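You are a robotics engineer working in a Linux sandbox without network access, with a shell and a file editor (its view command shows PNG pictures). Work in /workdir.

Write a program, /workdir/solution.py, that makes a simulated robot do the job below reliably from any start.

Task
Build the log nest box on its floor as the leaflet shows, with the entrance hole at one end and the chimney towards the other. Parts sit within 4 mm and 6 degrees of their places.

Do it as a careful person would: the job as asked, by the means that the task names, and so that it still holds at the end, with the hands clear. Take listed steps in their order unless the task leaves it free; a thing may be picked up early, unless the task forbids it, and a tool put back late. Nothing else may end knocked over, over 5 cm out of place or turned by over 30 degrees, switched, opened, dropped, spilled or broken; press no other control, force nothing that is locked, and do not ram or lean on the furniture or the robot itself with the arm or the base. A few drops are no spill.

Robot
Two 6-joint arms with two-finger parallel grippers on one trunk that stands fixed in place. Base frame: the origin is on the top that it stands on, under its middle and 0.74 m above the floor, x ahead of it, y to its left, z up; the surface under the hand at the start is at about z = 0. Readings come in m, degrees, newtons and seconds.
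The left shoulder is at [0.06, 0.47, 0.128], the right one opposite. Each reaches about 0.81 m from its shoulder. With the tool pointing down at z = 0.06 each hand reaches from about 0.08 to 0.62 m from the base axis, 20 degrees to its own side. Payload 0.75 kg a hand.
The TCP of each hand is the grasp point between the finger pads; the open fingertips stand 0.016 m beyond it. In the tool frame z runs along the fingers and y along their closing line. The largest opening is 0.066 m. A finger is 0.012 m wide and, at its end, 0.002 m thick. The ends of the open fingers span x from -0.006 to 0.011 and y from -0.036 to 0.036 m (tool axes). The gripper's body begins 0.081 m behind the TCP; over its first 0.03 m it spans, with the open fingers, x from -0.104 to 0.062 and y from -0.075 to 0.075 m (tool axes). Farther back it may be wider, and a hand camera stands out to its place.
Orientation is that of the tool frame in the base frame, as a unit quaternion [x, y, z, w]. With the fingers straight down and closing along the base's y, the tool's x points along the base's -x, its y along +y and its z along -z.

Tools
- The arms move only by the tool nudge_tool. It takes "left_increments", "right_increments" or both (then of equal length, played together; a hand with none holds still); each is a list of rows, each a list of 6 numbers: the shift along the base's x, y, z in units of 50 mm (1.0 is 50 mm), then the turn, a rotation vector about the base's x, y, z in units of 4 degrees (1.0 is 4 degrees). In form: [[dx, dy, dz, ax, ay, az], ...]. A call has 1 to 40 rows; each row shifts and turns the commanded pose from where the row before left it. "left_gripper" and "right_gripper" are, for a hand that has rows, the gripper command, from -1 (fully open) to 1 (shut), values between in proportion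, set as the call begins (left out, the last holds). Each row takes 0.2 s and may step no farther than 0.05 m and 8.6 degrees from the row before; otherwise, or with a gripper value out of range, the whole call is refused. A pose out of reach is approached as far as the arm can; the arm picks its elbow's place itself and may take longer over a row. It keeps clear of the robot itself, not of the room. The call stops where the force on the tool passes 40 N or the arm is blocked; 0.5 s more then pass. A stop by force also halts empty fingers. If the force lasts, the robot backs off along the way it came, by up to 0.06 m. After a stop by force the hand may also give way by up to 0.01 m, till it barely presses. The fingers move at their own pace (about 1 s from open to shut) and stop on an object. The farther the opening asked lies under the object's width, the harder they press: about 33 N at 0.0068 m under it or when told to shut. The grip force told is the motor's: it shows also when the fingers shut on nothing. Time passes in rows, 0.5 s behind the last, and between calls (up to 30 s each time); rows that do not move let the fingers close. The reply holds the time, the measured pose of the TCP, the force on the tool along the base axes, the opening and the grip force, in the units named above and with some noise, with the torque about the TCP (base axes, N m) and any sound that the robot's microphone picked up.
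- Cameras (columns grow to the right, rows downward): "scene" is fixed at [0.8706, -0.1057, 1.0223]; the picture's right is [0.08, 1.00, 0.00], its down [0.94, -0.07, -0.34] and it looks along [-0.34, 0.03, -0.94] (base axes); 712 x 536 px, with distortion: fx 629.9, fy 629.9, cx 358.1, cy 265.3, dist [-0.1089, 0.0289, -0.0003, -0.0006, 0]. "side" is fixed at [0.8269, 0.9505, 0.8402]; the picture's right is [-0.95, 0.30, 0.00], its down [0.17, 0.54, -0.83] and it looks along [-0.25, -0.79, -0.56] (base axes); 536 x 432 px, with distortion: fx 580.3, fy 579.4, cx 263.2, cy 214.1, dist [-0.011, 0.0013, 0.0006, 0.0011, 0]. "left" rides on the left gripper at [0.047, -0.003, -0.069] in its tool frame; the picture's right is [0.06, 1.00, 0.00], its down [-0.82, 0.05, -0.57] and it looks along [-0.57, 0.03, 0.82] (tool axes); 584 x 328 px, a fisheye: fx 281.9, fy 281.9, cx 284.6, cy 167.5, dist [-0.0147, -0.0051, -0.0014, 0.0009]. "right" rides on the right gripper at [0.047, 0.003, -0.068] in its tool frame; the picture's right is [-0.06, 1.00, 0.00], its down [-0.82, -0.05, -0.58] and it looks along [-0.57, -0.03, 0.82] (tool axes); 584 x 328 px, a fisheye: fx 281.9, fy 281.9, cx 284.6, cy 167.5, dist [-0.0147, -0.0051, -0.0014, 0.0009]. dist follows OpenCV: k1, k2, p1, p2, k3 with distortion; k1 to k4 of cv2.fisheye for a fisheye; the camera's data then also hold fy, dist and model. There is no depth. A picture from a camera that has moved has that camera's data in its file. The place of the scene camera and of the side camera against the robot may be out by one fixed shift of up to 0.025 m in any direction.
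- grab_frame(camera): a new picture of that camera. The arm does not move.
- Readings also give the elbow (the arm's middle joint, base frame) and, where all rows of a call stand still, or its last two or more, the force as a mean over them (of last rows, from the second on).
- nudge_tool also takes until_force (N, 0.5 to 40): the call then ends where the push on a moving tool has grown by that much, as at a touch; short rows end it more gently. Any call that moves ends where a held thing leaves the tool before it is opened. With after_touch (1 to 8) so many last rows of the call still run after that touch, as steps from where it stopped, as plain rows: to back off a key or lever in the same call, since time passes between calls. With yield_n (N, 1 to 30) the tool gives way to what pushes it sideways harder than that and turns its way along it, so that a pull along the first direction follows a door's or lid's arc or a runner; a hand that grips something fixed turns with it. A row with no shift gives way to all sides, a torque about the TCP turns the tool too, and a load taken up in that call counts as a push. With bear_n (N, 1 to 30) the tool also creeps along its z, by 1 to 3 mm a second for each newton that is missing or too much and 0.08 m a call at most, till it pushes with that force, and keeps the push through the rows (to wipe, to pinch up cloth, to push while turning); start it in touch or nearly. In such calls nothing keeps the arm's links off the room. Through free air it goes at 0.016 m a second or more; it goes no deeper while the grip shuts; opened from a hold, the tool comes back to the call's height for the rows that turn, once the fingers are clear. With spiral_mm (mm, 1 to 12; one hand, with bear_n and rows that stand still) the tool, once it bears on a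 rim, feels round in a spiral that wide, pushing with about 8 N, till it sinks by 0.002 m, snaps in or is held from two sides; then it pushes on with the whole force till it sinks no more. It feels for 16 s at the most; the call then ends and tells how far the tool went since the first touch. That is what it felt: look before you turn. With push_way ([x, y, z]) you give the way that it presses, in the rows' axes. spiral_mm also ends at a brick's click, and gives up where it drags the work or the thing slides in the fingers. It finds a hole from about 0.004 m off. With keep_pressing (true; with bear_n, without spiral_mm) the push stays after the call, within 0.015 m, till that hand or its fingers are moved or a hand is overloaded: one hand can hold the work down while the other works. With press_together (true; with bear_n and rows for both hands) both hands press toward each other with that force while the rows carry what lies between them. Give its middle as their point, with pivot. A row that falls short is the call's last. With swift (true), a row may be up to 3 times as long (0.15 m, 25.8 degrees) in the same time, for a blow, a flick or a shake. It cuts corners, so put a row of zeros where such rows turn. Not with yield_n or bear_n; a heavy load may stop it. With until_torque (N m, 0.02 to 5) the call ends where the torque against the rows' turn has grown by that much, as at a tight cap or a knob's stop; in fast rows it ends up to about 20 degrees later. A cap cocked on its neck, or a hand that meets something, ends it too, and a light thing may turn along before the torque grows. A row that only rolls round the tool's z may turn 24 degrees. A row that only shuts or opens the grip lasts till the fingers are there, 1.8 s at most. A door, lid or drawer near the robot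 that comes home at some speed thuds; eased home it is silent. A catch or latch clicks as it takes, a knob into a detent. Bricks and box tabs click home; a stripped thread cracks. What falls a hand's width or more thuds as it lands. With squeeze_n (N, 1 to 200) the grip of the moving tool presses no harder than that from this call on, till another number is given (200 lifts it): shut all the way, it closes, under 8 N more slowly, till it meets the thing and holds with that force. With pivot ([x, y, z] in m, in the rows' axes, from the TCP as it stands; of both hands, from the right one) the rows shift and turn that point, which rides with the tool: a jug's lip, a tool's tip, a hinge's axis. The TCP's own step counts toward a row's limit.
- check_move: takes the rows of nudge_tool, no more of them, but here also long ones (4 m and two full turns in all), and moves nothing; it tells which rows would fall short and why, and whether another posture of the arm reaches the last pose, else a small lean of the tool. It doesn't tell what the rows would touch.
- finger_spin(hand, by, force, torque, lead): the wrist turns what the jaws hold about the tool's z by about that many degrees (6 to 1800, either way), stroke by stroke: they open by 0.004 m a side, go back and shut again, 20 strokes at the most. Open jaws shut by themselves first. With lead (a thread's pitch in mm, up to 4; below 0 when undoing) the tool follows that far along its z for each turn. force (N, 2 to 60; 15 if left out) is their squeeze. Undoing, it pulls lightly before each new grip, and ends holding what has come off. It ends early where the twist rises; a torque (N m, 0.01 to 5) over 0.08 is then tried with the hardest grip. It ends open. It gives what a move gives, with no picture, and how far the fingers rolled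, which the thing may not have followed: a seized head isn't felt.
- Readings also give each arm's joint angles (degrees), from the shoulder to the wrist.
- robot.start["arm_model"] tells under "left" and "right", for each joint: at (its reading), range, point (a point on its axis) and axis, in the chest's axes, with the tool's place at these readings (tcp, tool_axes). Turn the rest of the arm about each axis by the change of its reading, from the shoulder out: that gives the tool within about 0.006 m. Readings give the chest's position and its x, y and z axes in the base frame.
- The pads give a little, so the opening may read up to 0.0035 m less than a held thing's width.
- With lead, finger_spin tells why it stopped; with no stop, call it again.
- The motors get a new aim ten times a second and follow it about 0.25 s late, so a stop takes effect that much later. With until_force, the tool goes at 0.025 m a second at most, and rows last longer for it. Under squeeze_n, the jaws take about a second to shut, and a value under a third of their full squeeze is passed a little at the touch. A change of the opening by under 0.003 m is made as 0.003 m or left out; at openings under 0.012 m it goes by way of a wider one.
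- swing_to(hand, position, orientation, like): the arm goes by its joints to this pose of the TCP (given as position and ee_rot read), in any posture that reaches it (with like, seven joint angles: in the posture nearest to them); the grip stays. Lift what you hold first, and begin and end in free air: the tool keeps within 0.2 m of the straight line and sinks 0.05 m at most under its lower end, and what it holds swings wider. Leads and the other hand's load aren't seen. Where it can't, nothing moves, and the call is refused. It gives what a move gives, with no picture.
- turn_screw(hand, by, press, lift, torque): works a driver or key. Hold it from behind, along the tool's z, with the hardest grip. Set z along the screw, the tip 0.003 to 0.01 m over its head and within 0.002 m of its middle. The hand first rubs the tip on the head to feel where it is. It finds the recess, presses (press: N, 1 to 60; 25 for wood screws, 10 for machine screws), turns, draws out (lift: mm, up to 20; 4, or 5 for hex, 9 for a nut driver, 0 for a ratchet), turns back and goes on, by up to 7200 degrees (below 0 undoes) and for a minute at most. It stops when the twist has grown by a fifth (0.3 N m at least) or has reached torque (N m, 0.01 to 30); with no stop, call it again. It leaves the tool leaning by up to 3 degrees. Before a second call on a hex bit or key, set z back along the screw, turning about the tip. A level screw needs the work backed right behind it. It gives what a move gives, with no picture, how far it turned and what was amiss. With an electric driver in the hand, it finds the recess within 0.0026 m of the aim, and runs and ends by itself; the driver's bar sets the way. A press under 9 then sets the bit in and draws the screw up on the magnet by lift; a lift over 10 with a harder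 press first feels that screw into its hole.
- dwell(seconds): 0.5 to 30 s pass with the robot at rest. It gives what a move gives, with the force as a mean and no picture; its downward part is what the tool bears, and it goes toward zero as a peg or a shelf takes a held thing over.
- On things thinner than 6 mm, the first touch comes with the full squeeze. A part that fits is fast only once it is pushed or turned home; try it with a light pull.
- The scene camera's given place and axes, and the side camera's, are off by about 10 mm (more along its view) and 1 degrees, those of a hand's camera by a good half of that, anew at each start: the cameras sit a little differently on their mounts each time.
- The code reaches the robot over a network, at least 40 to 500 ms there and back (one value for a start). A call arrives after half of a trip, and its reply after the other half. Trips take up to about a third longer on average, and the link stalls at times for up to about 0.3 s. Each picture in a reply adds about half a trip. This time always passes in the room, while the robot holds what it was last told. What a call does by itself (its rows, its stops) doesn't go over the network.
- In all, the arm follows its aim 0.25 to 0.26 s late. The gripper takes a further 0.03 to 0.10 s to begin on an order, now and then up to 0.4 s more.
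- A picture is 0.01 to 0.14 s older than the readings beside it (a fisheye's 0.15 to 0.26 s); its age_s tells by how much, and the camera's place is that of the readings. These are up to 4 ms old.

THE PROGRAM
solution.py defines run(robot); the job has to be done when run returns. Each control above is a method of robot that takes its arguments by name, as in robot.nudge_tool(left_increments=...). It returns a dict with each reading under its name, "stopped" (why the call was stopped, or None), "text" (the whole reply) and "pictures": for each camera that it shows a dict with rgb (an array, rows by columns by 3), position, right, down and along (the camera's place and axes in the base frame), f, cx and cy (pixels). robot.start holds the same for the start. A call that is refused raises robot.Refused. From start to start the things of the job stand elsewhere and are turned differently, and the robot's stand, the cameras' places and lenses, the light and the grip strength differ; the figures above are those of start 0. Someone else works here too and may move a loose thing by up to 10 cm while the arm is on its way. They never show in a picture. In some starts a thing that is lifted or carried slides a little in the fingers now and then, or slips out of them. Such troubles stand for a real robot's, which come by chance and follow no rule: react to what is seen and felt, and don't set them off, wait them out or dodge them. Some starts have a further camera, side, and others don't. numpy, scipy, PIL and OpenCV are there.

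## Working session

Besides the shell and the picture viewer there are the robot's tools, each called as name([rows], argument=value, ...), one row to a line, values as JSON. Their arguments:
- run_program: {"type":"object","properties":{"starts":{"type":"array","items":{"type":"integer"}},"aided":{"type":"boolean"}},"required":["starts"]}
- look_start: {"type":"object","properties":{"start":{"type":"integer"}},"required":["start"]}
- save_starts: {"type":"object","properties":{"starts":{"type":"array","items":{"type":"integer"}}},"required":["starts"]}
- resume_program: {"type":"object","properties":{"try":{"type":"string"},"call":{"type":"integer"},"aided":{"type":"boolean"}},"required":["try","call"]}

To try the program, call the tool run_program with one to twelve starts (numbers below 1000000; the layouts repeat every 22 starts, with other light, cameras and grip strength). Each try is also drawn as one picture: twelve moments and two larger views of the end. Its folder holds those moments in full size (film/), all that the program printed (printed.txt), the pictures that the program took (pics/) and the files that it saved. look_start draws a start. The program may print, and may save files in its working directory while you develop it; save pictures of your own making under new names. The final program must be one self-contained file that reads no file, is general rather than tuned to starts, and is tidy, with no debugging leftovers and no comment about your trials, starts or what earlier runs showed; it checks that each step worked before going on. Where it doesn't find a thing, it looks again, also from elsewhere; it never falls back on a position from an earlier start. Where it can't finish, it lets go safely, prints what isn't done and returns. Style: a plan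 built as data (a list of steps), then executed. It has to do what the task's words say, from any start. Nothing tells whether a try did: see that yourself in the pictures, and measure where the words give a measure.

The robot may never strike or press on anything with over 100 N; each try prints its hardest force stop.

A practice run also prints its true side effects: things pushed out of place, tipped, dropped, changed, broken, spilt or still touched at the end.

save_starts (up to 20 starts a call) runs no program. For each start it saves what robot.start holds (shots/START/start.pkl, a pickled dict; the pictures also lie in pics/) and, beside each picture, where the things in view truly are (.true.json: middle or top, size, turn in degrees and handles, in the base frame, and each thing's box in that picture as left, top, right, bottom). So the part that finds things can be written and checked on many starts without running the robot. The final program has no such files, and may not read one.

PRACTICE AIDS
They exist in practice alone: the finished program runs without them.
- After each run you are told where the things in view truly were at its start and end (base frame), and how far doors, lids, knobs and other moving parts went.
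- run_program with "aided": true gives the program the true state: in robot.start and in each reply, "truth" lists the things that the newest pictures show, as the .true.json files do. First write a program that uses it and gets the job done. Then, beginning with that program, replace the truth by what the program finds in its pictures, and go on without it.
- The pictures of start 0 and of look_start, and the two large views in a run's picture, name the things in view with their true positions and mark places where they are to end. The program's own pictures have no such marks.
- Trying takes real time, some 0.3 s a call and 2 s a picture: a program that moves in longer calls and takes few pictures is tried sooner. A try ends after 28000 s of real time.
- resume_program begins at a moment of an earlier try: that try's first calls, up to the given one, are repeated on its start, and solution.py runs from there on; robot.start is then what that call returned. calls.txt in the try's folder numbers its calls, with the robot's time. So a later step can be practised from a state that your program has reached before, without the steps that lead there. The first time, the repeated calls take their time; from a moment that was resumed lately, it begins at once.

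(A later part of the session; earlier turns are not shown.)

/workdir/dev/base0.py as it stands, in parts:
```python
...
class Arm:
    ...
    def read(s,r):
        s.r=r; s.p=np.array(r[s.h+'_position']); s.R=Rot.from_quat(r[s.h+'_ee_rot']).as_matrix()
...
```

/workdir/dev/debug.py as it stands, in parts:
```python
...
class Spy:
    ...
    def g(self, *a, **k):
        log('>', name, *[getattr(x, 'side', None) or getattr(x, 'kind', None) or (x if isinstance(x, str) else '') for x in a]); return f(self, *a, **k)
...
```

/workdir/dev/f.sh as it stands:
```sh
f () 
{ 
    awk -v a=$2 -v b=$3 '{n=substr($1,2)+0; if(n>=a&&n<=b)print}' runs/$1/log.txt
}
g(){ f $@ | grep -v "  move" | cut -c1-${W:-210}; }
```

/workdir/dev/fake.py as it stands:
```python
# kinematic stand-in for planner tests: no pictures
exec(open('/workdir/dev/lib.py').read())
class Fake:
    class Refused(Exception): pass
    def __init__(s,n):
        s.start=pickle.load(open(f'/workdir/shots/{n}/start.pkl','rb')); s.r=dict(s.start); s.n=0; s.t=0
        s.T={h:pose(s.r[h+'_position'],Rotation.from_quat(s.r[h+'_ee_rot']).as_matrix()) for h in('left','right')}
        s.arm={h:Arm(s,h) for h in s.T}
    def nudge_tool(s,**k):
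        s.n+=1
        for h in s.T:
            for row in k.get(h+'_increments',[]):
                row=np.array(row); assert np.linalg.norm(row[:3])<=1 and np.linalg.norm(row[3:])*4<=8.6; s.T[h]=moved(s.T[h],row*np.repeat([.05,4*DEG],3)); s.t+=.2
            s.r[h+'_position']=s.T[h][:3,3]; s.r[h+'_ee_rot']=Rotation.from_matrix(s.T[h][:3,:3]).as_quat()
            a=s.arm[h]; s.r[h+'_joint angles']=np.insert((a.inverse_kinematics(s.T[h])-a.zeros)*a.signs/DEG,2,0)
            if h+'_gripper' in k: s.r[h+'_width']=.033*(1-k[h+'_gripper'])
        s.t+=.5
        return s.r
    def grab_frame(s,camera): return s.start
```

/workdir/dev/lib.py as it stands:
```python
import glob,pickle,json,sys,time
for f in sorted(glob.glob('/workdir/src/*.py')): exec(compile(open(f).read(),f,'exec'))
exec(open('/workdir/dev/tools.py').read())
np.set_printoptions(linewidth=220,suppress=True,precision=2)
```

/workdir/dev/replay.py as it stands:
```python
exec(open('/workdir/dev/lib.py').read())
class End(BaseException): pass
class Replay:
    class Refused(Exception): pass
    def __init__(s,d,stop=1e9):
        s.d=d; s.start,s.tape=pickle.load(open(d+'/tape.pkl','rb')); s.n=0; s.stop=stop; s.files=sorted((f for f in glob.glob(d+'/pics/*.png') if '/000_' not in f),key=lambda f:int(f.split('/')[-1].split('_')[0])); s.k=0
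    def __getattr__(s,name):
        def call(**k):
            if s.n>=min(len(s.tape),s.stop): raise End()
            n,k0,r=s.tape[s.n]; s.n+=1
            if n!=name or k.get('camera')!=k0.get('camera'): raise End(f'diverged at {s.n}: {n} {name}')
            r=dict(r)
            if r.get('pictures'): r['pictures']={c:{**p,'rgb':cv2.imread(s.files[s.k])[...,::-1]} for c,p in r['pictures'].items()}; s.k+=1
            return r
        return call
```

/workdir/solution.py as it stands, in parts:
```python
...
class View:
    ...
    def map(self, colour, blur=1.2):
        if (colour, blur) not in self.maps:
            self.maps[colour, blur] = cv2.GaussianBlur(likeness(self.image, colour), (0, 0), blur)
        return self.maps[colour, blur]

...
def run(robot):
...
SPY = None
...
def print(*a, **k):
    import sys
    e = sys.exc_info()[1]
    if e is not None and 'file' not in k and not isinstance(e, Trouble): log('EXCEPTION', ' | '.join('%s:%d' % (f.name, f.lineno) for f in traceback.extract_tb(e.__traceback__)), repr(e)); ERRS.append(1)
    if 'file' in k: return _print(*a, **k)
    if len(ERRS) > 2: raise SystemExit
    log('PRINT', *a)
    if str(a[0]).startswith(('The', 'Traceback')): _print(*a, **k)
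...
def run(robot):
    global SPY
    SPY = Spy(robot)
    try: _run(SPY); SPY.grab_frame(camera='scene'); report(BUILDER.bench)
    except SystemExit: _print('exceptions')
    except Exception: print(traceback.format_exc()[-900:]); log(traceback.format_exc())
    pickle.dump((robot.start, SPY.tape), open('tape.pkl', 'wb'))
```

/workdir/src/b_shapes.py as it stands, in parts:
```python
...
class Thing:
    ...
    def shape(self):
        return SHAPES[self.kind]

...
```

```bash
cd /workdir; . dev/f.sh; W=170 g 016_start500016 790 860 | head -40; ls runs/016_start500016/ov | awk -F_ '$1>=795 && $1<=830' | tr '\n' ' '; cat dev/ov.py
```

```text
[791 1357s] look  r 334/341 d[ 0.  -0.  -0.1 -0.  -0.  -0. ] floor 0/0 0.2s
[793 1359s] look  r 433/446 d[ 0.   0.  -0.1 -0.   0.   0. ] floor 0/0 0.3s
[796 1364s]   opening r 0.0 -> 27.5
[798 1366s] look  r 316/365 d[ 0.  -0.1 -0.3 -0.1  0.  -0. ] load 244/285 g[-0.7 -0.1 -0.3  0.2 -0.4  0.2] floor 0/0 0.2s
[798 1366s] > set_in right roof 
[798 1366s] > watch right  
[799 1369s] HOOK DROP roof [449.1 -71.6 220.9]
[800 1370s]   opening r 40.0 -> 40.6
[801 1371s]   opening r 0.0 -> 0.0
[801 1371s] TROUBLE hook drop
[801 1371s] PRINT Stage 10: hook drop.
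[801 1371s] > recover
[801 1371s] > lose roof
[802 1372s]   opening r 25.0 -> 24.9
[802 1372s] > park left 
[803 1377s] > park right 
[805 1383s] glance scene MISSING roof
[805 1383s] > hunt
[805 1383s] > park left
[805 1383s] > park right
[806 1383s] glance scene MISSING roof
[807 1383s] glance side MISSING roof
[807 1383s] > peer  
[809 1395s] look  r 72/375 d[ 8.4  3.2  7.7  1.7 -5.3 -5. ] floor 14/31 POOR board 10/59 w0.16 POOR log 2/27 w0.15 POOR log 1/15 w0.26 POOR log 3/18 w0.21 MOVED leaflet [
[809 1395s] > peer  
[811 1401s] look  r 83/410 d[ -1.4 -17.4  -6.4  -2.8  -0.9  -1.2] floor 0/16 POOR floor 0/16 w0.17 POOR log 0/27 w0.13 POOR log 0/22 w0.18 POOR leaflet 8/25 w0.39 POOR ri
[811 1401s] > peer  
[813 1406s] look  r 103/487 d[-1.6 -9.7 -8.4 -2.5 -1.4  0.1] floor 0/51 POOR floor 0/51 w0.09 POOR log 0/21 w0.17 POOR log 0/16 w0.20 POOR ridge pole 2/56 w0.11 POOR plai
[814 1406s] glance scene MISSING roof
[814 1406s] > lose ridge pole
[814 1406s] > peer  
[816 1413s] look  r 127/139 d[ 1.5  2.9 -0.7  0.2 -0.4  0. ] floor 0/0 MOVED leaflet [ 0.  -3.  -0.  -0.  -0.  -0.6] 0.1s
[816 1413s] > peer  
[818 1422s] look  l 188/203 d[ 0.3  1.3 -1.9  0.4 -0.2  0.1] floor 16/21 MOVED floor [-1.4 -3.3 -0.1  0.1 -0.   0.9] MOVED log [-0.5 -3.3  0.1  0.   0.   0.8] MOVED log [
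[818 1422s] > peer  
[820 1427s] look  r 39/42 d[ 0.3 -0.3 -0.3 -0.1 -0.1 -0.1] floor 0/0 0.1s
[820 1427s] > peer  
[822 1433s] look  l 67/67 d[ 0.1 -0.3 -0.  -0.1 -0.   0. ] floor 0/0 0.1s
[822 1433s] > peer  
[824 1439s] look  r 117/447 d[ 2.3 12.4  6.6  5.1 -0.2  0.5] floor 12/84 POOR floor 12/84 w0.12 POOR log 0/22 w0.18 POOR log 1/34 w0.16 MOVED leaflet [11.4 15.8  0.  -0. 
0798_37.jpg 0805_g.jpg 0806_g.jpg 0807_g.jpg 0809_41.jpg 0811_42.jpg 0813_43.jpg 0814_g.jpg 0816_45.jpg 0818_46.jpg 0820_47.jpg 0822_48.jpg 0824_49.jpg 0825_g.jpg 0827_51.jpg 0829_52.jpg import sys,glob,cv2,numpy as np
d=sys.argv[1]; ims=[]; z=[a for a in sys.argv[2:] if a.startswith('z')]
for n in [a for a in sys.argv[2:] if not a.startswith('z')]:
    f=sorted(glob.glob(f'{d}/ov/{int(n):04d}_*'))[-1]; im=cv2.imread(f)
    for k in range(0,im.shape[1],584):
        t=im[:,k:k+584].copy()
        if z: t=cv2.resize(t,None,fx=1.5,fy=1.5,interpolation=cv2.INTER_CUBIC)
        cv2.putText(t,n,(5,20),0,.7,(0,255,255),2); ims.append(t)
nc=2 if z else 3
while len(ims)%nc: ims.append(ims[0]*0)
cv2.imwrite('v/a.png',np.vstack([np.hstack(ims[i:i+nc]) for i in range(0,len(ims),nc)]))
```

```bash
cd /workdir; for r in runs/01[2346]_start*; do awk -v r=$r '/=== STEP 10/{on=1} /=== STEP 11/{on=0} on&&/> take/{n++} on&&/> put_down/{p++} on&&/TROUBLE/{t++} on&&/ load /{ if (match($0,/load [0-9]+\/[0-9]+ g\[[^]]*\]/)) { s=substr($0,RSTART,RLENGTH); split(s,a,/[][]/); m=split(a[2],b," "); for(i=4;i<=6;i++){v=b[i]<0?-b[i]:b[i]; if(v>mx)mx=v} } } END{print r, "takes",n+0,"put",p+0,"trouble",t+0,"maxrot",mx+0}' $r/log.txt; done; grep -m2 " load " runs/016_start42/log.txt
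```

```text
runs/012_start0 takes 3 put 0 trouble 0 maxrot 0.9
runs/012_start12 takes 0 put 0 trouble 0 maxrot 0
runs/012_start20 takes 0 put 0 trouble 0 maxrot 0
runs/012_start3 takes 0 put 0 trouble 0 maxrot 0
runs/013_start11 takes 1 put 0 trouble 0 maxrot 0.8
runs/013_start16 takes 2 put 0 trouble 0 maxrot 1.2
runs/013_start25 takes 1 put 0 trouble 0 maxrot 0.6
runs/013_start34 takes 2 put 0 trouble 0 maxrot 0.6
runs/013_start4 takes 1 put 0 trouble 0 maxrot 0.8
runs/013_start42 takes 0 put 0 trouble 0 maxrot 0
runs/013_start6 takes 2 put 0 trouble 0 maxrot 0.5
runs/013_start9 takes 2 put 0 trouble 0 maxrot 0.6
runs/014_start14 takes 0 put 0 trouble 0 maxrot 0
runs/014_start15 takes 2 put 1 trouble 13 maxrot 1.1
runs/014_start16 takes 0 put 0 trouble 0 maxrot 0
runs/014_start17 takes 2 put 1 trouble 0 maxrot 1.1
runs/014_start20 takes 2 put 0 trouble 0 maxrot 2.2
runs/014_start34 takes 2 put 0 trouble 0 maxrot 0.8
runs/014_start42 takes 2 put 0 trouble 0 maxrot 32.4
runs/014_start6 takes 0 put 0 trouble 0 maxrot 0
runs/016_start42 takes 3 put 1 trouble 1 maxrot 42.4
runs/016_start500016 takes 17 put 2 trouble 11 maxrot 10.4
[36 120s] look  r 234/244 d[ 0.6  0.4  0.8  0.1 -0.1 -0. ] load 126/126 g[-0.9 -0.   1.1  0.1  0.8  0.1] floor 25/27 0.3s
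[41 142s] look  r 370/383 d[ 0.1  1.2  0.6 -0.2  0.1 -0.2] load 121/125 g[ 0.1 -0.   0.5  0.2 -0.4 -0. ] l 389/456 d[ 1.2 -0.4  0.3 -0.1  0.2  0.1] floor 257/278 0.5s
```

```bash
cd /workdir; python3 -c "
import cv2,numpy as np
a=cv2.imread('runs/016_start500016/ov/0806_g.jpg'); b=cv2.imread('runs/016_start500016/ov/0807_g.jpg')
b=cv2.copyMakeBorder(b,0,max(0,a.shape[0]-b.shape[0]),0,0,0)
cv2.imwrite('v/a.png',np.hstack([a,b[:a.shape[0]]]))"; . dev/f.sh;  W=200 g 014_start42 0 2000 | awk '/STEP 10/{on=1} on' | head -40
```

```text
[667 1134s] === STEP 10 roof [  0.   0. 106.]
[667 1134s] > take left roof  
[669 1141s] look  l 310/330 d[ 0.7 -0.6 -0.4 -0.1 -0.2  0. ] floor 9/13 0.2s
[671 1143s] look  l 291/301 d[0.2 0.2 0.1 0.  0.  0. ] floor 0/0 0.1s
[675 1150s]   opening l 0.0 -> 27.6
[677 1152s] look  l 231/245 d[ 0.  -0.1  0.1 -0.  -0.  -0. ] load 197/200 g[-1.  -0.5  0.9  0.4 -0.3 -0. ] floor 4/7 0.2s
[679 1161s] look  l 148/308 d[ 1.8 -0.9 -3.8  0.1 -0.5  0. ] load 186/202 g[ 44.2  -1.2 -10.4   0.9  32.4  -0.3] floor 0/0 0.4s
[679 1161s] > take right roof  
[679 1161s] Traceback (most recent call last):
  File "solution.py", line 2070, in run
    try: _run(SPY); SPY.grab_frame(camera='scene'); report(BUILDER.bench)
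         ~~~~^^^^^
  File "solution.py", line 1936, in run
    left = builder.build()
  File "solution.py", line 1925, in build
    self.carry_out(left[0])
    ~~~~~~~~~~~~~~^^^^^^^^^
  File "solution.py", line 2059, in carry_out
    try: _carry(self, step)
         ~~~~~~^^^^^^^^^^^^
  File "solution.py", line 1881, in carry_out
    self.deliver(step, arm)
    ~~~~~~~~~~~~^^^^^^^^^^^
  File "solution.py", line 1859, in deliver
    self.take(taker, arm.load, grasp, grasp.thickness + 24 * MM)
    ~~~~~~~~~^^^^^^^^^^^^^^^^^^^^^^^^^^^^^^^^^^^^^^^^^^^^^^^^^^^
  File "solution.py", line 2012, in g
    log('>', name, *[getattr(x, 'side', None) or getattr(x, 'kind', None) or (x if isinstance(x, str) else '') for x in a]); return f(self, *a, **k)
                                                                                                                                    ~^^^^^^^^^^^^^^^
  File "solution.py", line 1686, in take
    bench.travel(arm, arm.raised(arm.joints_for(thing.T @ grasp.T), 55 * MM), opening)
                      ~~~~~~~~~~^^^^^^^^^^^^^^^^^^^^^^^^^^^^^^^^^^^^^^^^^^^^
  File "solution.py", line 804, in raised
    radius = lever[0] * np.cos(q[0]) + lever[1] * np.sin(q[0])
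                               ~^^^
TypeError: 'NoneType' object is not subscriptable
```

View /workdir/v/a.png

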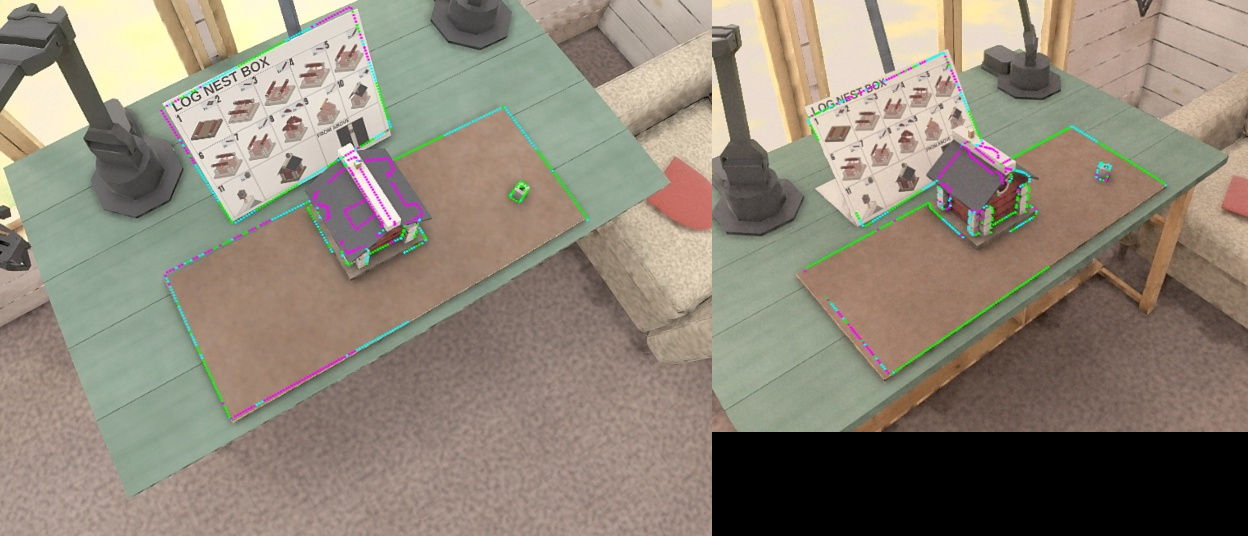

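```bash
cd /workdir; cat dev/rp.py; cat dev/tools.py | head -60; cat dev/ed.py
```

```text
# replay a tape through the built solution.py (with the debug wrapper) until it diverges
exec(open('/workdir/dev/replay.py').read())
import os, shutil
d=os.path.abspath(sys.argv[1]); shutil.rmtree('/tmp/rp',ignore_errors=True); os.makedirs('/tmp/rp'); os.chdir('/tmp/rp')
g={}; exec(compile(open('/workdir/solution.py').read(),'solution.py','exec'),g)
try: g['run'](Replay(d,*map(int,sys.argv[2:])))
except End as e: print('end',e)
KIND={'nest box floor':'floor','notched log':'log'}
def truth_things(lst):
    out=[]
    for t in lst:
        k=KIND.get(t['name'],t['name'])
        if k not in SHAPES: continue
        T=pose(t['centre'])@turn('z',t['yaw']+(90 if k in('floor','ridge pole') else 0))
        if k=='floor': T=T@shift(z=-.015)
        if 'gable' in k: T[2,3]=t['foot_top_z'][0]
        out.append(Thing(k,T)); out[-1].raw=t
    return out
def overlay(view,things,scale=1.5,reach=2,gamma=.7,blind=None):
    im=(255*np.clip(view.image[...,::-1]/255,0,1)**gamma).astype(np.uint8); im=cv2.resize(im,None,fx=scale,fy=scale,interpolation=cv2.INTER_CUBIC)
    if things:
        L=view.outline(things,3,None,*([blind] if blind else [])); o,t=view.measure(L,reach)
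        for p,a,b in zip(L.pixel,o,t): cv2.circle(im,tuple(np.round(((p+.5)*scale-.5)*16).astype(int)),10,(0,255,0) if b>0 and abs(a)<1.2 else (255,255,0) if b>0 else (255,0,255),-1,cv2.LINE_AA,4)
    return im
def tile(ims,nc,path='/workdir/v/a.png'):
    h=max(i.shape[0] for i in ims); w=max(i.shape[1] for i in ims); ims=[np.pad(i,((0,h-i.shape[0]),(0,w-i.shape[1]),(0,0))) for i in ims]
    while len(ims)%nc: ims.append(ims[0]*0)
    cv2.imwrite(path,np.vstack([np.hstack(ims[i:i+nc]) for i in range(0,len(ims),nc)]))
def six(g): return g*([1e3]*3+[1/DEG]*3)
def sub(path, old, new):
    path = path if '/' in path else [p for p in __import__('glob').glob('/workdir/src/*.py') if p.split('/')[-1][0] == path][0]
    s = open(path).read()
    assert s.count(old) == 1, (path, old, s.count(old))
    open(path, 'w').write(s.replace(old, new))
def between(path, a, b, new):
    path = path if '/' in path else [p for p in __import__('glob').glob('/workdir/src/*.py') if p.split('/')[-1][0] == path][0]
    s = open(path).read()
    assert s.count(a) == 1, (path, a, s.count(a))
    i = s.index(a); j = s.index(b, i) if b else len(s)
    open(path, 'w').write(s[:i] + new + s[j:])
```

```bash
cd /workdir; cat dev/replay.py; cat > dev/snap.py <<'E'
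# snap.py RUNDIR n1 n2 ... : replay the run's own solution.py and pickle the builder at these calls -> /tmp/snap/RUN_n.pkl
exec(open('/workdir/dev/replay.py').read())
import os, shutil, types, copy
d=os.path.abspath(sys.argv[1]); name=os.path.basename(d); stops=list(map(int,sys.argv[2:]))
w='/tmp/rp_'+name; shutil.rmtree(w,ignore_errors=True); os.makedirs(w); os.makedirs('/tmp/snap',exist_ok=True); os.chdir(w)
m=types.ModuleType('solution'); sys.modules['solution']=m
src=d+'/solution.py' if os.path.exists(d+'/solution.py') else '/workdir/solution.py'
exec(compile(open(src).read(),'solution.py','exec'),m.__dict__)
class P(pickle.Pickler):
    def persistent_id(s,o): return 'robot' if isinstance(o,m.Spy) else None
log0=m.log; seen=set()
def log(*a):
    log0(*a); n=m.SPY.n
    if n in stops and n not in seen and a[0] in('look','glance'):
        seen.add(n); P(open(f'/tmp/snap/{name}_{n}.pkl','wb')).dump(m.BUILDER); print('saved',n,flush=True)
        if n==max(stops): os._exit(0)
m.log=log
try: m.run(Replay(d))
except End as e: print('end',e)
E
cat > dev/ld.py <<'E'
import sys,types,pickle,glob,time
m=types.ModuleType('solution'); sys.modules['solution']=m
exec(compile(''.join(open(f).read() for f in sorted(glob.glob('/workdir/src/*.py')))+open('/workdir/dev/tools.py').read(),'solution.py','exec'),m.__dict__)
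globals().update({k:v for k,v in m.__dict__.items() if not k.startswith('__')})
np.set_printoptions(linewidth=220, suppress=True, precision=1)
class U(pickle.Unpickler):
    def persistent_load(s,p): return None
def load(n): return U(open(f'/tmp/snap/{n}.pkl','rb')).load()
E
ls runs/016_start42; export OMP_NUM_THREADS=1; (time python3 dev/snap.py runs/016_start500016 798 806 807 809 > /tmp/s1.txt 2>&1) 2>/tmp/t1 & (python3 dev/snap.py runs/016_start42 613 615 617 645 647 649 651 > /tmp/s2.txt 2>&1); wait; cat /tmp/s1.txt /tmp/s2.txt /tmp/t1; . dev/f.sh; W=230 g 016_start42 611 680
```

```text
exec(open('/workdir/dev/lib.py').read())
class End(BaseException): pass
class Replay:
    class Refused(Exception): pass
    def __init__(s,d,stop=1e9):
        s.d=d; s.start,s.tape=pickle.load(open(d+'/tape.pkl','rb')); s.n=0; s.stop=stop; s.files=sorted((f for f in glob.glob(d+'/pics/*.png') if '/000_' not in f),key=lambda f:int(f.split('/')[-1].split('_')[0])); s.k=0
    def __getattr__(s,name):
        def call(**k):
            if s.n>=min(len(s.tape),s.stop): raise End()
            n,k0,r=s.tape[s.n]; s.n+=1
            if n!=name or k.get('camera')!=k0.get('camera'): raise End(f'diverged at {s.n}: {n} {name}')
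            r=dict(r)
            if r.get('pictures'): r['pictures']={c:{**p,'rgb':cv2.imread(s.files[s.k])[...,::-1]} for c,p in r['pictures'].items()}; s.k+=1
            return r
        return call
calls.txt
film
film.png
log.txt
ov
pics
printed.txt
solution.py
tape.pkl
saved 798
saved 806
saved 807
saved 809
end diverged at 301: grab_frame grab_frame

real	5m36.538s
user	5m27.986s
sys	0m5.989s
[611 1091s]   opening l 0.0 -> 27.6
[613 1093s] look  l 228/242 d[-0.  -0.   0.1 -0.  -0.   0. ] load 198/203 g[-1.3 -0.8  0.8  0.6 -0.2  0.1] floor 3/5 0.2s
[615 1102s] look  l 63/304 d[  1.4  -1.  -18.4   0.6   1.9   0.6] load 197/215 g[ 56.4  -1.6 -18.8   1.1  42.4  -0.6] floor 2/4 POOR entrance gable 0/18 w0.20 1.0s
[615 1102s] > take right roof  
[615 1102s] TROUBLE the right arm cannot reach that far
[615 1102s] PRINT Stage 10: the right arm cannot reach that far.
[615 1102s] > recover
[616 1104s]   opening r 35.9 -> 35.8
[618 1108s] > park right 
[621 1119s] glance scene
[621 1119s] === STEP 10 roof [  0.   0. 106.]
[621 1119s] > put_down left
[623 1130s] look  l 72/317 d[-0.6 -1.2  0.5 -0.   0.  -0.1] load 8/247 g[ 0.  0.  0.  0.  0. -0.] floor 0/0 POOR roof 8/247 w0.04 0.6s
[626 1136s] LOWER roof [12.  -0.3  0.7 12.  -0.4  0.5] -> [-2.3  2.2 -0.2 -2.4 -0.5  0.5]
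[626 1136s] > let_go left
[627 1137s]   opening l 38.0 -> 38.4
[629 1139s] look  l 322/360 d[-11.5 -16.3   2.4  -1.    0.1  -0.3] floor 0/0 POOR board 39/65 w0.15 MOVED roof [ 4.1  4.4  1.3  0.1 -3.3  1.2] 1.2s
[629 1139s] === END False cpu 4
[630 1139s] glance scene
[630 1139s] > peer 
[633 1155s] look  l 236/338 d[-0.5 -0.7 -0.3 -0.  -0.1 -0. ] floor 8/11 MOVED roof [ 9.7 16.4  0.  -0.  -0.   0.2] 0.4s
[633 1155s] examine roof True [-0.2  0.2 -0.   0.   0.  -0. ] at [510.3 183.9 102. ] zz [10. -0. -0.]
[633 1155s] === STEP 10 roof [  0.   0. 106.]
[633 1155s] > take right roof  
[635 1165s] look  r 351/369 d[-0.6  0.1  4.1  0.2  0.   0.1] floor 0/0 0.2s
[637 1167s] look  r 326/350 d[-0.1 -0.  -1.3 -0.2  0.1 -0. ] floor 0/0 0.2s
[639 1172s]   opening r 0.0 -> 27.6
[641 1174s] look  r 281/297 d[-0.  0. -0.  0.  0. -0.] load 265/281 g[ 0.9 -0.3 -0.2  0.1 -0.1 -0.2] floor 0/0 0.2s
[641 1174s] > set_in right roof 
[641 1174s] > watch right  
[642 1177s] > park right 
[647 1199s] look  r 341/355 d[-1.7  0.8 -1.1  0.1 -0.1  0. ] load 379/409 g[-0.1 -0.  -0.1  0.  -0.   0. ] l 304/409 d[ 0.7  0.   0.   0.2 -0.  -0. ] floor 23/35 MOVED floor [ 1.2 -3.5  0.  -0.  -0.   0.6] MOVED log [ 1.  -4.   0.
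[650 1202s] look  r 351/365 d[-0.1  0.3  0.2  0.  -0.2  0. ] load 369/388 g[ 0. -0.  0.  0.  0.  0.] l 306/379 d[ 0.3 -0.2 -0.1  0.   0.  -0. ] floor 26/35 0.5s
[651 1206s] LOWER roof [-2.5 -5.  22.1 -2.7 -3.  16.6] -> [-1.9 -2.   1.4 -2.  -2.1 -1.3]
[653 1206s] look  r 347/366 d[ 0.1  0.1 -0.2 -0.   0.  -0. ] load 353/381 g[ 1.   0.4 -0.5 -0.2  0.8  0.3] l 278/346 d[-0.1  0.  -0.2  0.   0.   0. ] floor 28/35 0.5s
[653 1206s] misfit roof [-0.4 -2.5 -0.7] dz 1.0
[653 1206s] > centre right roof 
[653 1206s] misfit roof [-0.6 -3.6 -0.7] dz 1.0
[656 1208s] look  r 346/366 d[ 0.  -0.1 -0.2 -0.   0.  -0. ] load 353/381 g[ 0.1  0.1 -0.  -0.   0.   0. ] l 271/346 d[-0.1  0.1 -0.   0.  -0.   0. ] floor 24/35 0.5s
[656 1208s] misfit roof [-0.6 -4.1 -0.6] dz 1.1
[659 1210s] look  r 350/364 d[-0.  0.  0.  0.  0.  0.] load 355/382 g[-0.2  0.7  0.  -0.4 -0.1  0.2] l 261/340 d[-0.   0.  -0.1 -0.  -0.  -0. ] floor 25/34 0.6s
[659 1210s] misfit roof [-0.3 -4.7 -1.6] dz 1.1
[662 1213s] look  r 351/363 d[-0.1  0.1 -0.1  0.   0.   0. ] load 362/381 g[ 0.   0.2 -0.  -0.1  0.   0.1] l 271/338 d[ 0.1 -0.1 -0.  -0.  -0.   0. ] floor 25/34 0.6s
[662 1213s] > let_go right
[663 1215s]   opening r 38.0 -> 38.4
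[666 1217s] look  r 252/255 d[ 0.1 -0.  -0.4  0.   0.  -0. ] l 296/371 d[-0.1  0.   0.  -0.   0.   0. ] floor 29/35 0.4s
[666 1217s] misfit roof [-0.1 -4.3 -1.9] dz 0.4
[666 1217s] === END True cpu 14
[668 1217s] glance scene
[668 1217s] misfit roof [-0.  -3.4 -1.9] dz 0.4
[668 1217s] === STEP 11 chimney [ 40.2   0.  217.6]
[668 1217s] > take left chimney  
[670 1224s] look  l 170/171 d[ 0.2 -0.2  0.2  0.  -0.  -0.1] floor 0/0 0.1s
[672 1226s] look  l 228/242 d[ 0.3 -0.1  0.6 -0.   0.   0. ] floor 0/0 0.1s
[674 1230s]   opening l 0.0 -> 24.7
[676 1232s] look  l 166/173 d[-0.5 -0.  -0.6  0.3  0.  -0.2] load 35/42 g[-3.4 -0.2  1.7  0.2 -1.4 -0.4] floor 0/0 0.1s
[676 1232s] > set_in left chimney 
[676 1232s] > watch left  
[680 1245s] look  l 150/157 d[ 0.4 -0.6 -0.1 -0.1 -0.2  0.1] load 37/45 g[ 0.5  0.2 -1.   0.2  2.3  0.5] r 288/344 d[-0.1  0.7 -0.4 -0.1 -0.3  0.1] floor 8/8 0.5s
```

```bash
cd /workdir; . dev/f.sh; grep truth runs/016_start42/log.txt | tail -19 | cut -c1-130; W=200 g 016_start42 680 720 | grep -v truth; python3 dev/ov.py runs/016_start42 647 666 z
```

```text
[489 881s]    truth entrance gable [-57.   1.  90.] 0 est err [ 1.1  0.6  0.   0.6  0.3 -0.7]
[543 971s]    truth plain gable [56.  1. 90.] 0 est err [-0.8 -1.7 -1.7 -0.3  1.4 -0.2]
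[603 1076s]    truth ridge pole [ -1.  -1. 157.] 0 est err [ 1.7 -0.2  0.1 -0.   0.2 -0.1]
[710 1282s]    truth floor [0. 0. 0.] 0 est err [0. 0. 0. 0. 0. 0.]
[710 1282s]    truth log [ 0. 56. 42.] 0 est err [ 0.3 -0.8  0.   0.   0.  -1.4]
[710 1282s]    truth log [-1. 56. 66.] 0 est err [ 1.8 -0.7  0.   0.   0.  -1.1]
[710 1282s]    truth log [  0. -56.  66.] 0 est err [-1.7 -0.8  0.   0.   0.  -0.6]
[710 1282s]    truth log [55.  1. 78.] 180 est err [ 0.2 -2.1  0.   0.   0.  -1.4]
[710 1282s]    truth log [-1. 57. 89.] 0 est err [ 2.9 -0.1  1.   0.   0.  -1. ]
[710 1282s]    truth log [  0. -55.  89.] 0 est err [-1.2 -0.4  1.   0.   0.  -1.1]
[710 1282s]    truth log [-57.   0.  54.] 0 est err [ 0.3  0.4  0.   0.   0.  -1. ]
[710 1282s]    truth log [56.  0. 54.] 0 est err [ 0.7 -2.   0.   0.   0.  -0.7]
[710 1282s]    truth log [  0. -56.  42.] 0 est err [-0.5 -0.7  0.   0.   0.  -0.6]
[710 1282s]    truth log [55.  0. 30.] 0 est err [ 1.7 -0.3  0.   0.   0.   0.4]
[710 1282s]    truth log [-57.   0.  78.] 0 est err [ 0.8  1.6  0.   0.   0.  -1.4]
[710 1282s]    truth log [-57.   0.  30.] 0 est err [ 0.3 -0.2  0.   0.   0.  -0.7]
[710 1282s]    truth entrance gable [-57.   2.  90.] 0 est err [ 0.6  0.6  0.   0.   0.  -1.3]
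[710 1282s]    truth plain gable [56.  2. 90.] 0 est err [ 0.3 -2.4  0.   0.   0.  -1.1]
[710 1282s]    truth ridge pole [ -1.   2. 157.] 0 est err [ 1.7 -2.6  0.5  0.   0.  -1. ]
[680 1245s] look  l 150/157 d[ 0.4 -0.6 -0.1 -0.1 -0.2  0.1] load 37/45 g[ 0.5  0.2 -1.   0.2  2.3  0.5] r 288/344 d[-0.1  0.7 -0.4 -0.1 -0.3  0.1] floor 8/8 0.5s
[684 1249s] look  l 203/224 d[-0.1  0.2 -0.2 -0.  -0.1 -0.2] load 52/58 g[ 0.3 -0.   0.3 -1.   3.3 -0.2] r 289/352 d[-0.1 -0.3 -0.  -0.1 -0.1  0.1] floor 4/15 POOR floor 4/15 w0.22 1.4s
[687 1252s] look  l 158/171 d[-0.  -0.  -0.6 -0.  -0.2 -0.1] load 56/64 g[ 0.  -0.   0.3  0.5  1.3  0.1] r 304/364 d[-0.  -0.   0.  -0.1 -0.   0. ] floor 11/14 0.6s
[688 1256s] LOWER chimney [-1.5 -0.4 12.8 -1.5 -0.1 15.2] -> [-0.1 -0.1  6.9 -0.1 -0.5  9.1]
[690 1256s] look  l 180/186 d[-0.2  0.1  0.  -0.1  0.  -0.1] load 49/53 g[ 0.   0.1  0.2 -0.9  0.5 -0.4] r 289/340 d[ 0.  -0.  -0.1 -0.  -0.   0. ] floor 10/12 0.5s
[690 1256s] misfit chimney [-0.1 -0.3  7.8] dz -0.3
[693 1260s] RUB chimney 3 [0.9 1.5] sank 9.2
[695 1260s] look  l 188/213 d[ 0.2  0.1 -0.  -0.1 -0.1 -0.1] load 62/70 g[ 0.2 -0.  -0.2  0.8  0.1 -0. ] r 291/347 d[-0.1  0.  -0.2 -0.  -0.   0. ] floor 12/17 0.5s
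[695 1260s] misfit chimney [-1.2 -0.4 -1.7] dz 0.3
[696 1263s] LOWER chimney [ 0.   0.8 10.1 -0.  -0.6  8.5] -> [ 0.5  0.2  1.9  0.5 -0.5 -1.5]
[698 1263s] look  l 200/253 d[ 0.1  0.  -0.2 -0.1 -0.  -0. ] load 57/62 g[ 0.8  0.  -0.2 -0.6 -2.6 -0.2] r 260/316 d[-0.1  0.  -0.1 -0.  -0.   0. ] floor 14/19 0.5s
[698 1263s] misfit chimney [-1.4 -0.4 -0.4] dz -0.4
[698 1263s] > centre left chimney 
[698 1263s] misfit chimney [-1.2 -0.4 -1.4] dz -0.4
[701 1265s] look  l 209/251 d[-0.   0.  -0.1 -0.  -0.  -0. ] load 57/61 g[-0.   0.1 -0.1 -0.1 -0.3 -0.3] r 254/311 d[-0.  0.  0. -0. -0.  0.] floor 13/14 0.6s
[701 1265s] misfit chimney [-0.3  0.1 -1.4] dz -0.7
[701 1265s] > let_go left
[702 1267s]   opening l 35.5 -> 35.8
[705 1269s] look  l 115/120 d[-0.4 -0.3 -0.3  0.1 -0.   0.1] r 311/361 d[ 0.1  0.2  0.1 -0.   0.  -0. ] floor 9/10 0.5s
[705 1269s] misfit chimney [ 0.7  0.1 -2.1] dz -0.3
[705 1269s] === END True cpu 9
[707 1269s] glance scene
[707 1269s] misfit chimney [ 0.6 -1.4 -2.1] dz 0.4
[707 1269s] > park left
[708 1277s] > park right
[709 1282s] misfit log [ 0.3 -0.8  0. ] dz 0.0
[709 1282s] misfit log [-2.  -0.7  0. ] dz -0.0
[709 1282s] misfit log [-1.1  0.8  0. ] dz -0.0
[709 1282s] misfit entrance gable [2.6 0.4 0. ] dz -0.0
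[709 1282s] misfit roof [-1.1  2.8 -0. ] dz 0.0
[709 1282s] PRINT The nest box is built. No part is seen more than 3.0 mm beside its place.
```

View /workdir/v/a.png

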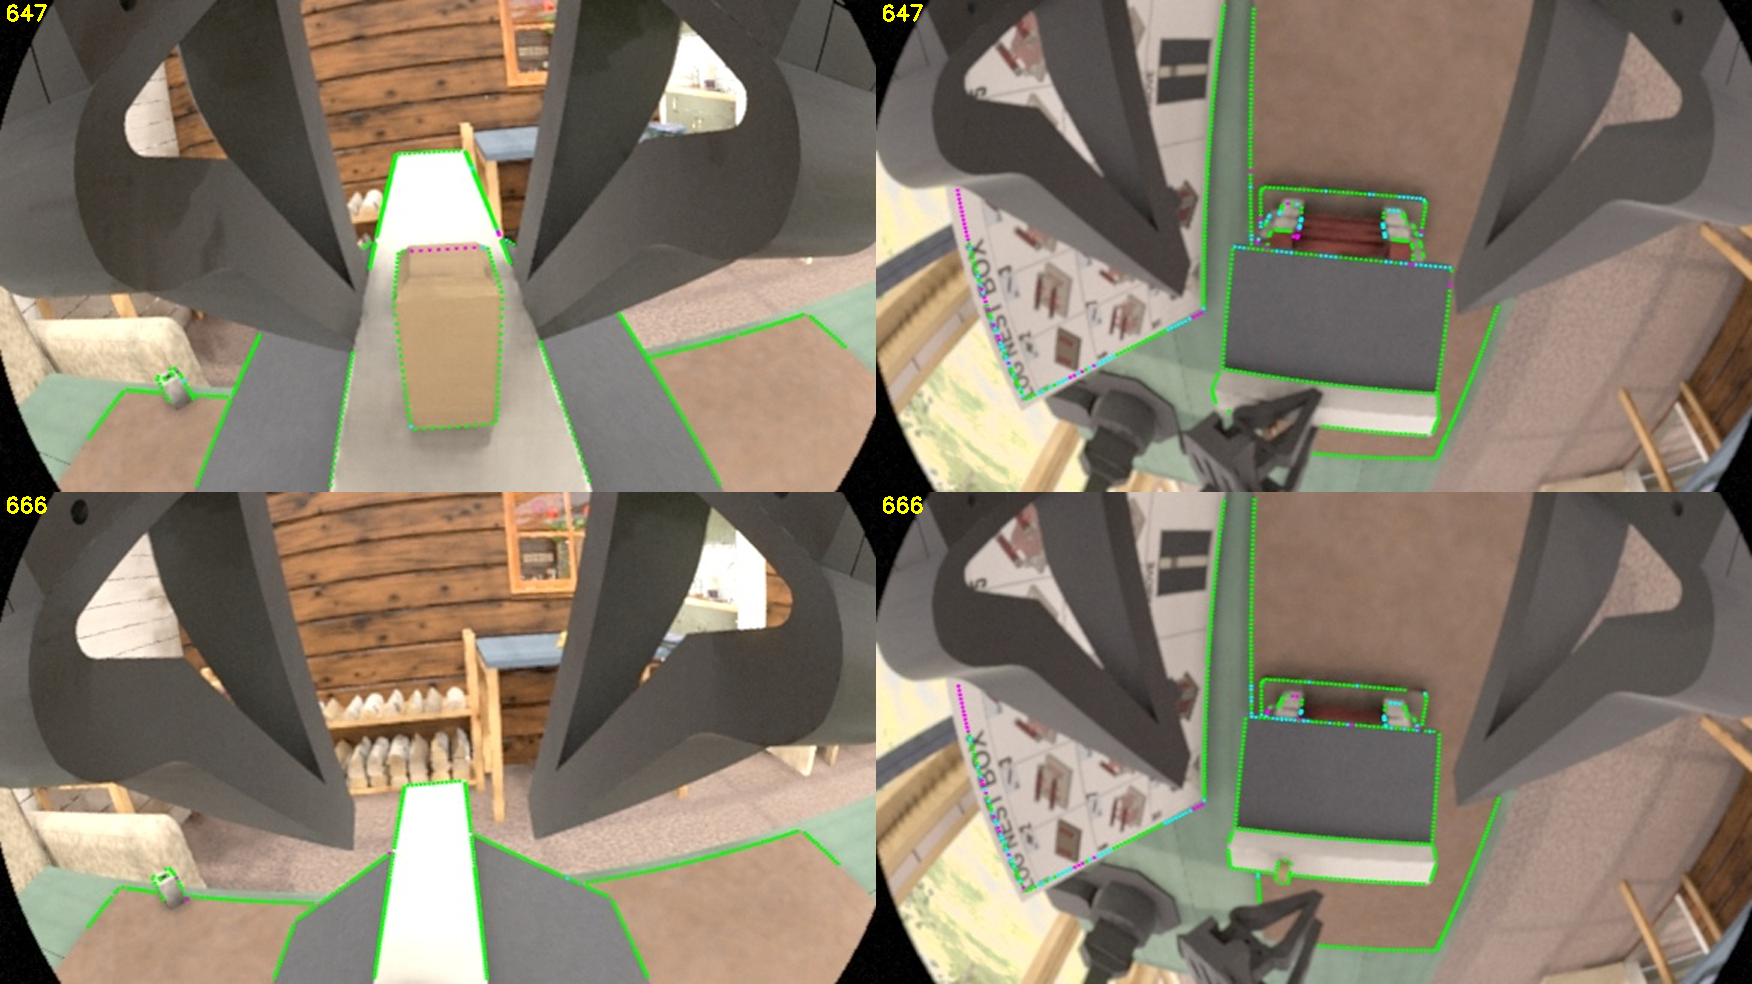

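```bash
cd /workdir; ls runs/016_start42/pics | awk -F_ '$1>=620 && $1<=640' | grep png | tr '\n' ' '; python3 -c "
import cv2,numpy as np,glob
fs=[f for f in sorted(glob.glob('runs/016_start42/pics/*.png')) if 628<=int(f.split('/')[-1].split('_')[0])<=636]
print(fs)
ims=[cv2.imread(f) for f in fs]
ims=[cv2.resize(i[::-1,::-1] if i.shape[0]==328 else i,(584,328 if i.shape[0]==328 else 440))[:328] for i in ims][:4]
while len(ims)<4: ims.append(ims[0]*0)
cv2.imwrite('v/a.png',np.vstack([np.hstack(ims[:2]),np.hstack(ims[2:])]))"
```

```text
620_right.png 621_left.png 626_right.png 627_left.png 629_right.png 630_left.png 632_right.png 633_left.png 635_right.png 636_left.png 638_right.png 639_left.png ['runs/016_start42/pics/629_right.png', 'runs/016_start42/pics/630_left.png', 'runs/016_start42/pics/632_right.png', 'runs/016_start42/pics/633_left.png', 'runs/016_start42/pics/635_right.png', 'runs/016_start42/pics/636_left.png']
```

```bash
cd /workdir; python3 dev/ov.py runs/016_start42 623 629 633 635 && python3 -c "
import cv2
a=cv2.imread('v/a.png'); g=cv2.imread('runs/016_start42/ov/0630_g.jpg'); g=cv2.resize(g[130:458,150:734],(584,328)); a[328:,584:1168]=g; cv2.imwrite('v/a.png',a)"
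```

```text
(no output)
```

View /workdir/v/a.png

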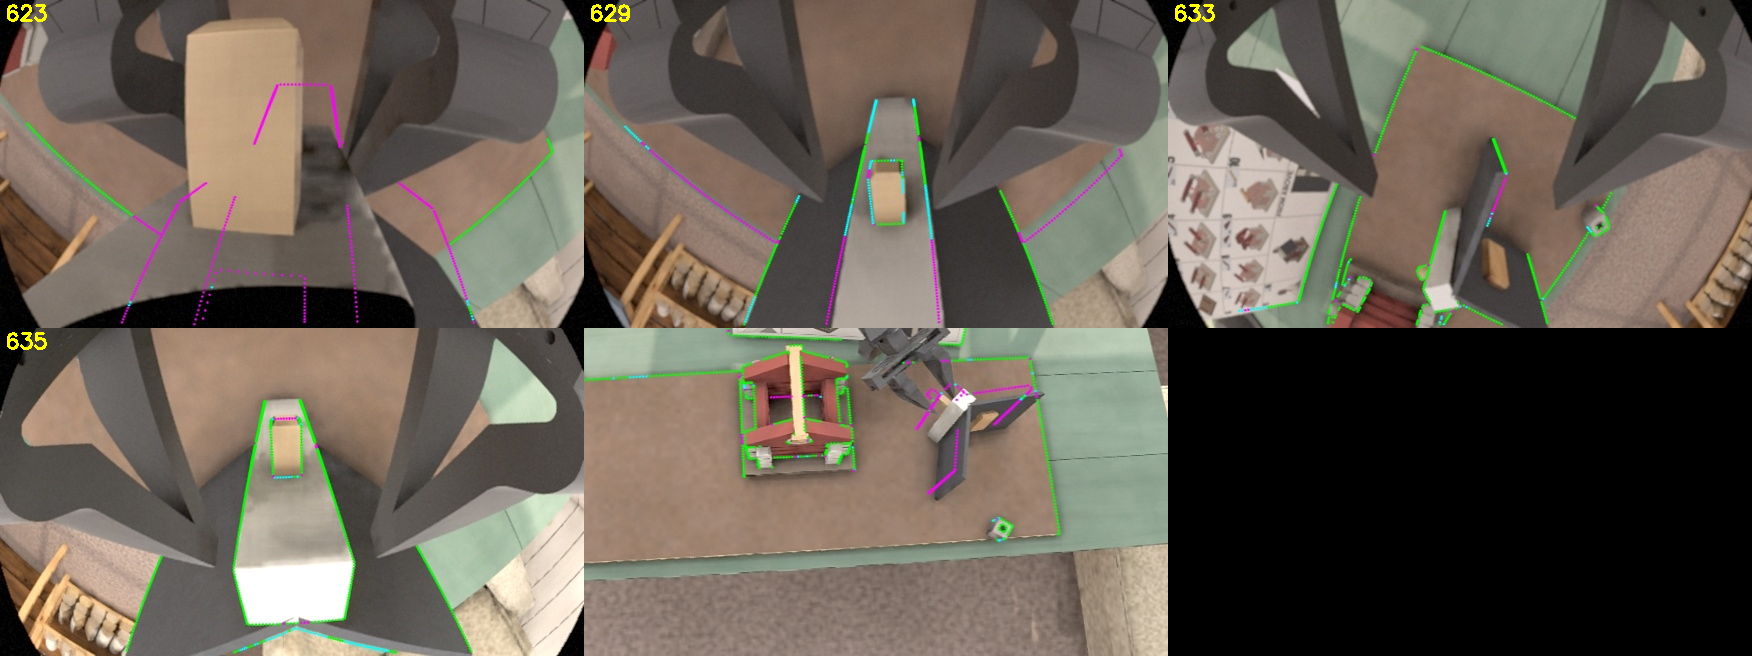

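```bash
cd /workdir; cat dev/u8.py; cat dev/lib.py | head -40
```

```text
# dry run of the planner with perfect perception
exec(open('/workdir/dev/fake.py').read())
import traceback
class Good: poor=False; good=True; expected=100
def dry(n,verbose):
    r=Fake(n); B=Builder(r); b=B.bench
    for a in b.arms: a.sag_and_play=lambda q:(0,0); a.aim=a.inverse_kinematics(r.T[a.side]); a.learn_drag=lambda *k:None
    def survey():
        b.first_sight('scene')
        raw=json.load(open(f'shots/{n}/pics/000_scene.true.json'))['things']
        tr=truth_things(raw); f=[t for t in tr if t.kind=='floor'][0]; d=f.T[:3,3]-b.the('floor').T[:3,3]
        keep=[t for t in b.things if t.kind in('board','leaflet','roof','chimney') or n==20 and 'gable' in t.kind]
        if n==20: tr=[t for t in tr if 'gable' not in t.kind]
        for t in keep: t.T=shift(d[0],d[1])@t.T
        b.things=keep+tr; b.close_up=View(r.start['pictures']['left'])
        for k in b.missing: b.missing[k]=0
        for arm in b.arms: arm.move(arm.raised(arm.q, 80 * MM), b.parked(arm), opening=FULL_WIDTH)
    b.survey=survey; b.glance=lambda:None; b.inspect=lambda:None
    class S(dict):
        def __missing__(s,k): return Good
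    b.look=lambda *a:S()
    so=Arm.set_opening
    tk=B.take; out=[]; cnt=collections.Counter()
    def take(arm,thing,g,op):
        arm.set_opening=lambda w,**k:so(arm,w or g.thickness-.002); p=apply(g.T,PINCH); z=g.T[:3,2]; cnt['hand' if b.holder(thing) else 'pick']+=1
        out.append('%s%s%s(%d,%d) o%d l%d c%d w%d'%('>' if b.holder(thing) else '',arm.side[0].upper(),thing.kind[:3],*thing.T[:2,3]*1e3,p[0]*1e3,round(np.arctan2(z[0],-z[2])/DEG),round(np.arcsin(z[1])/DEG),op*1e3)); tk(arm,thing,g,op)
    B.take=take
    B.lower=lambda arm,T,*a,**k:arm.move(arm.joints_for(T@inverse(arm.grip)))
    co=B.carry_out
    def carry(st):
        t1=time.time()
        try: co(st)
        except Trouble as e:
            cnt['trouble']+=1
            print(n,'TROUBLE',st.stage,e,out[-2:],[f.name for f in traceback.extract_tb(e.__traceback__)][1:])
            if cnt['trouble']>1: raise KeyboardInterrupt
            raise
        if verbose: print(st.stage,st in B.done,out,'%.1fs'%(time.time()-t1),r.n,int(r.t)); out.clear()
    B.carry_out=carry
    t=time.time(); left='?'
    try: left=len(B.build())
    except KeyboardInterrupt: pass
    print(n,'left',left,dict(cnt),'cpu %.0f'%(time.time()-t),'sim',int(r.t),flush=True); return B
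for n in sys.argv[1:]: B=dry(int(n),len(sys.argv)==2)
import glob,pickle,json,sys,time
for f in sorted(glob.glob('/workdir/src/*.py')): exec(compile(open(f).read(),f,'exec'))
exec(open('/workdir/dev/tools.py').read())
np.set_printoptions(linewidth=220,suppress=True,precision=2)
```

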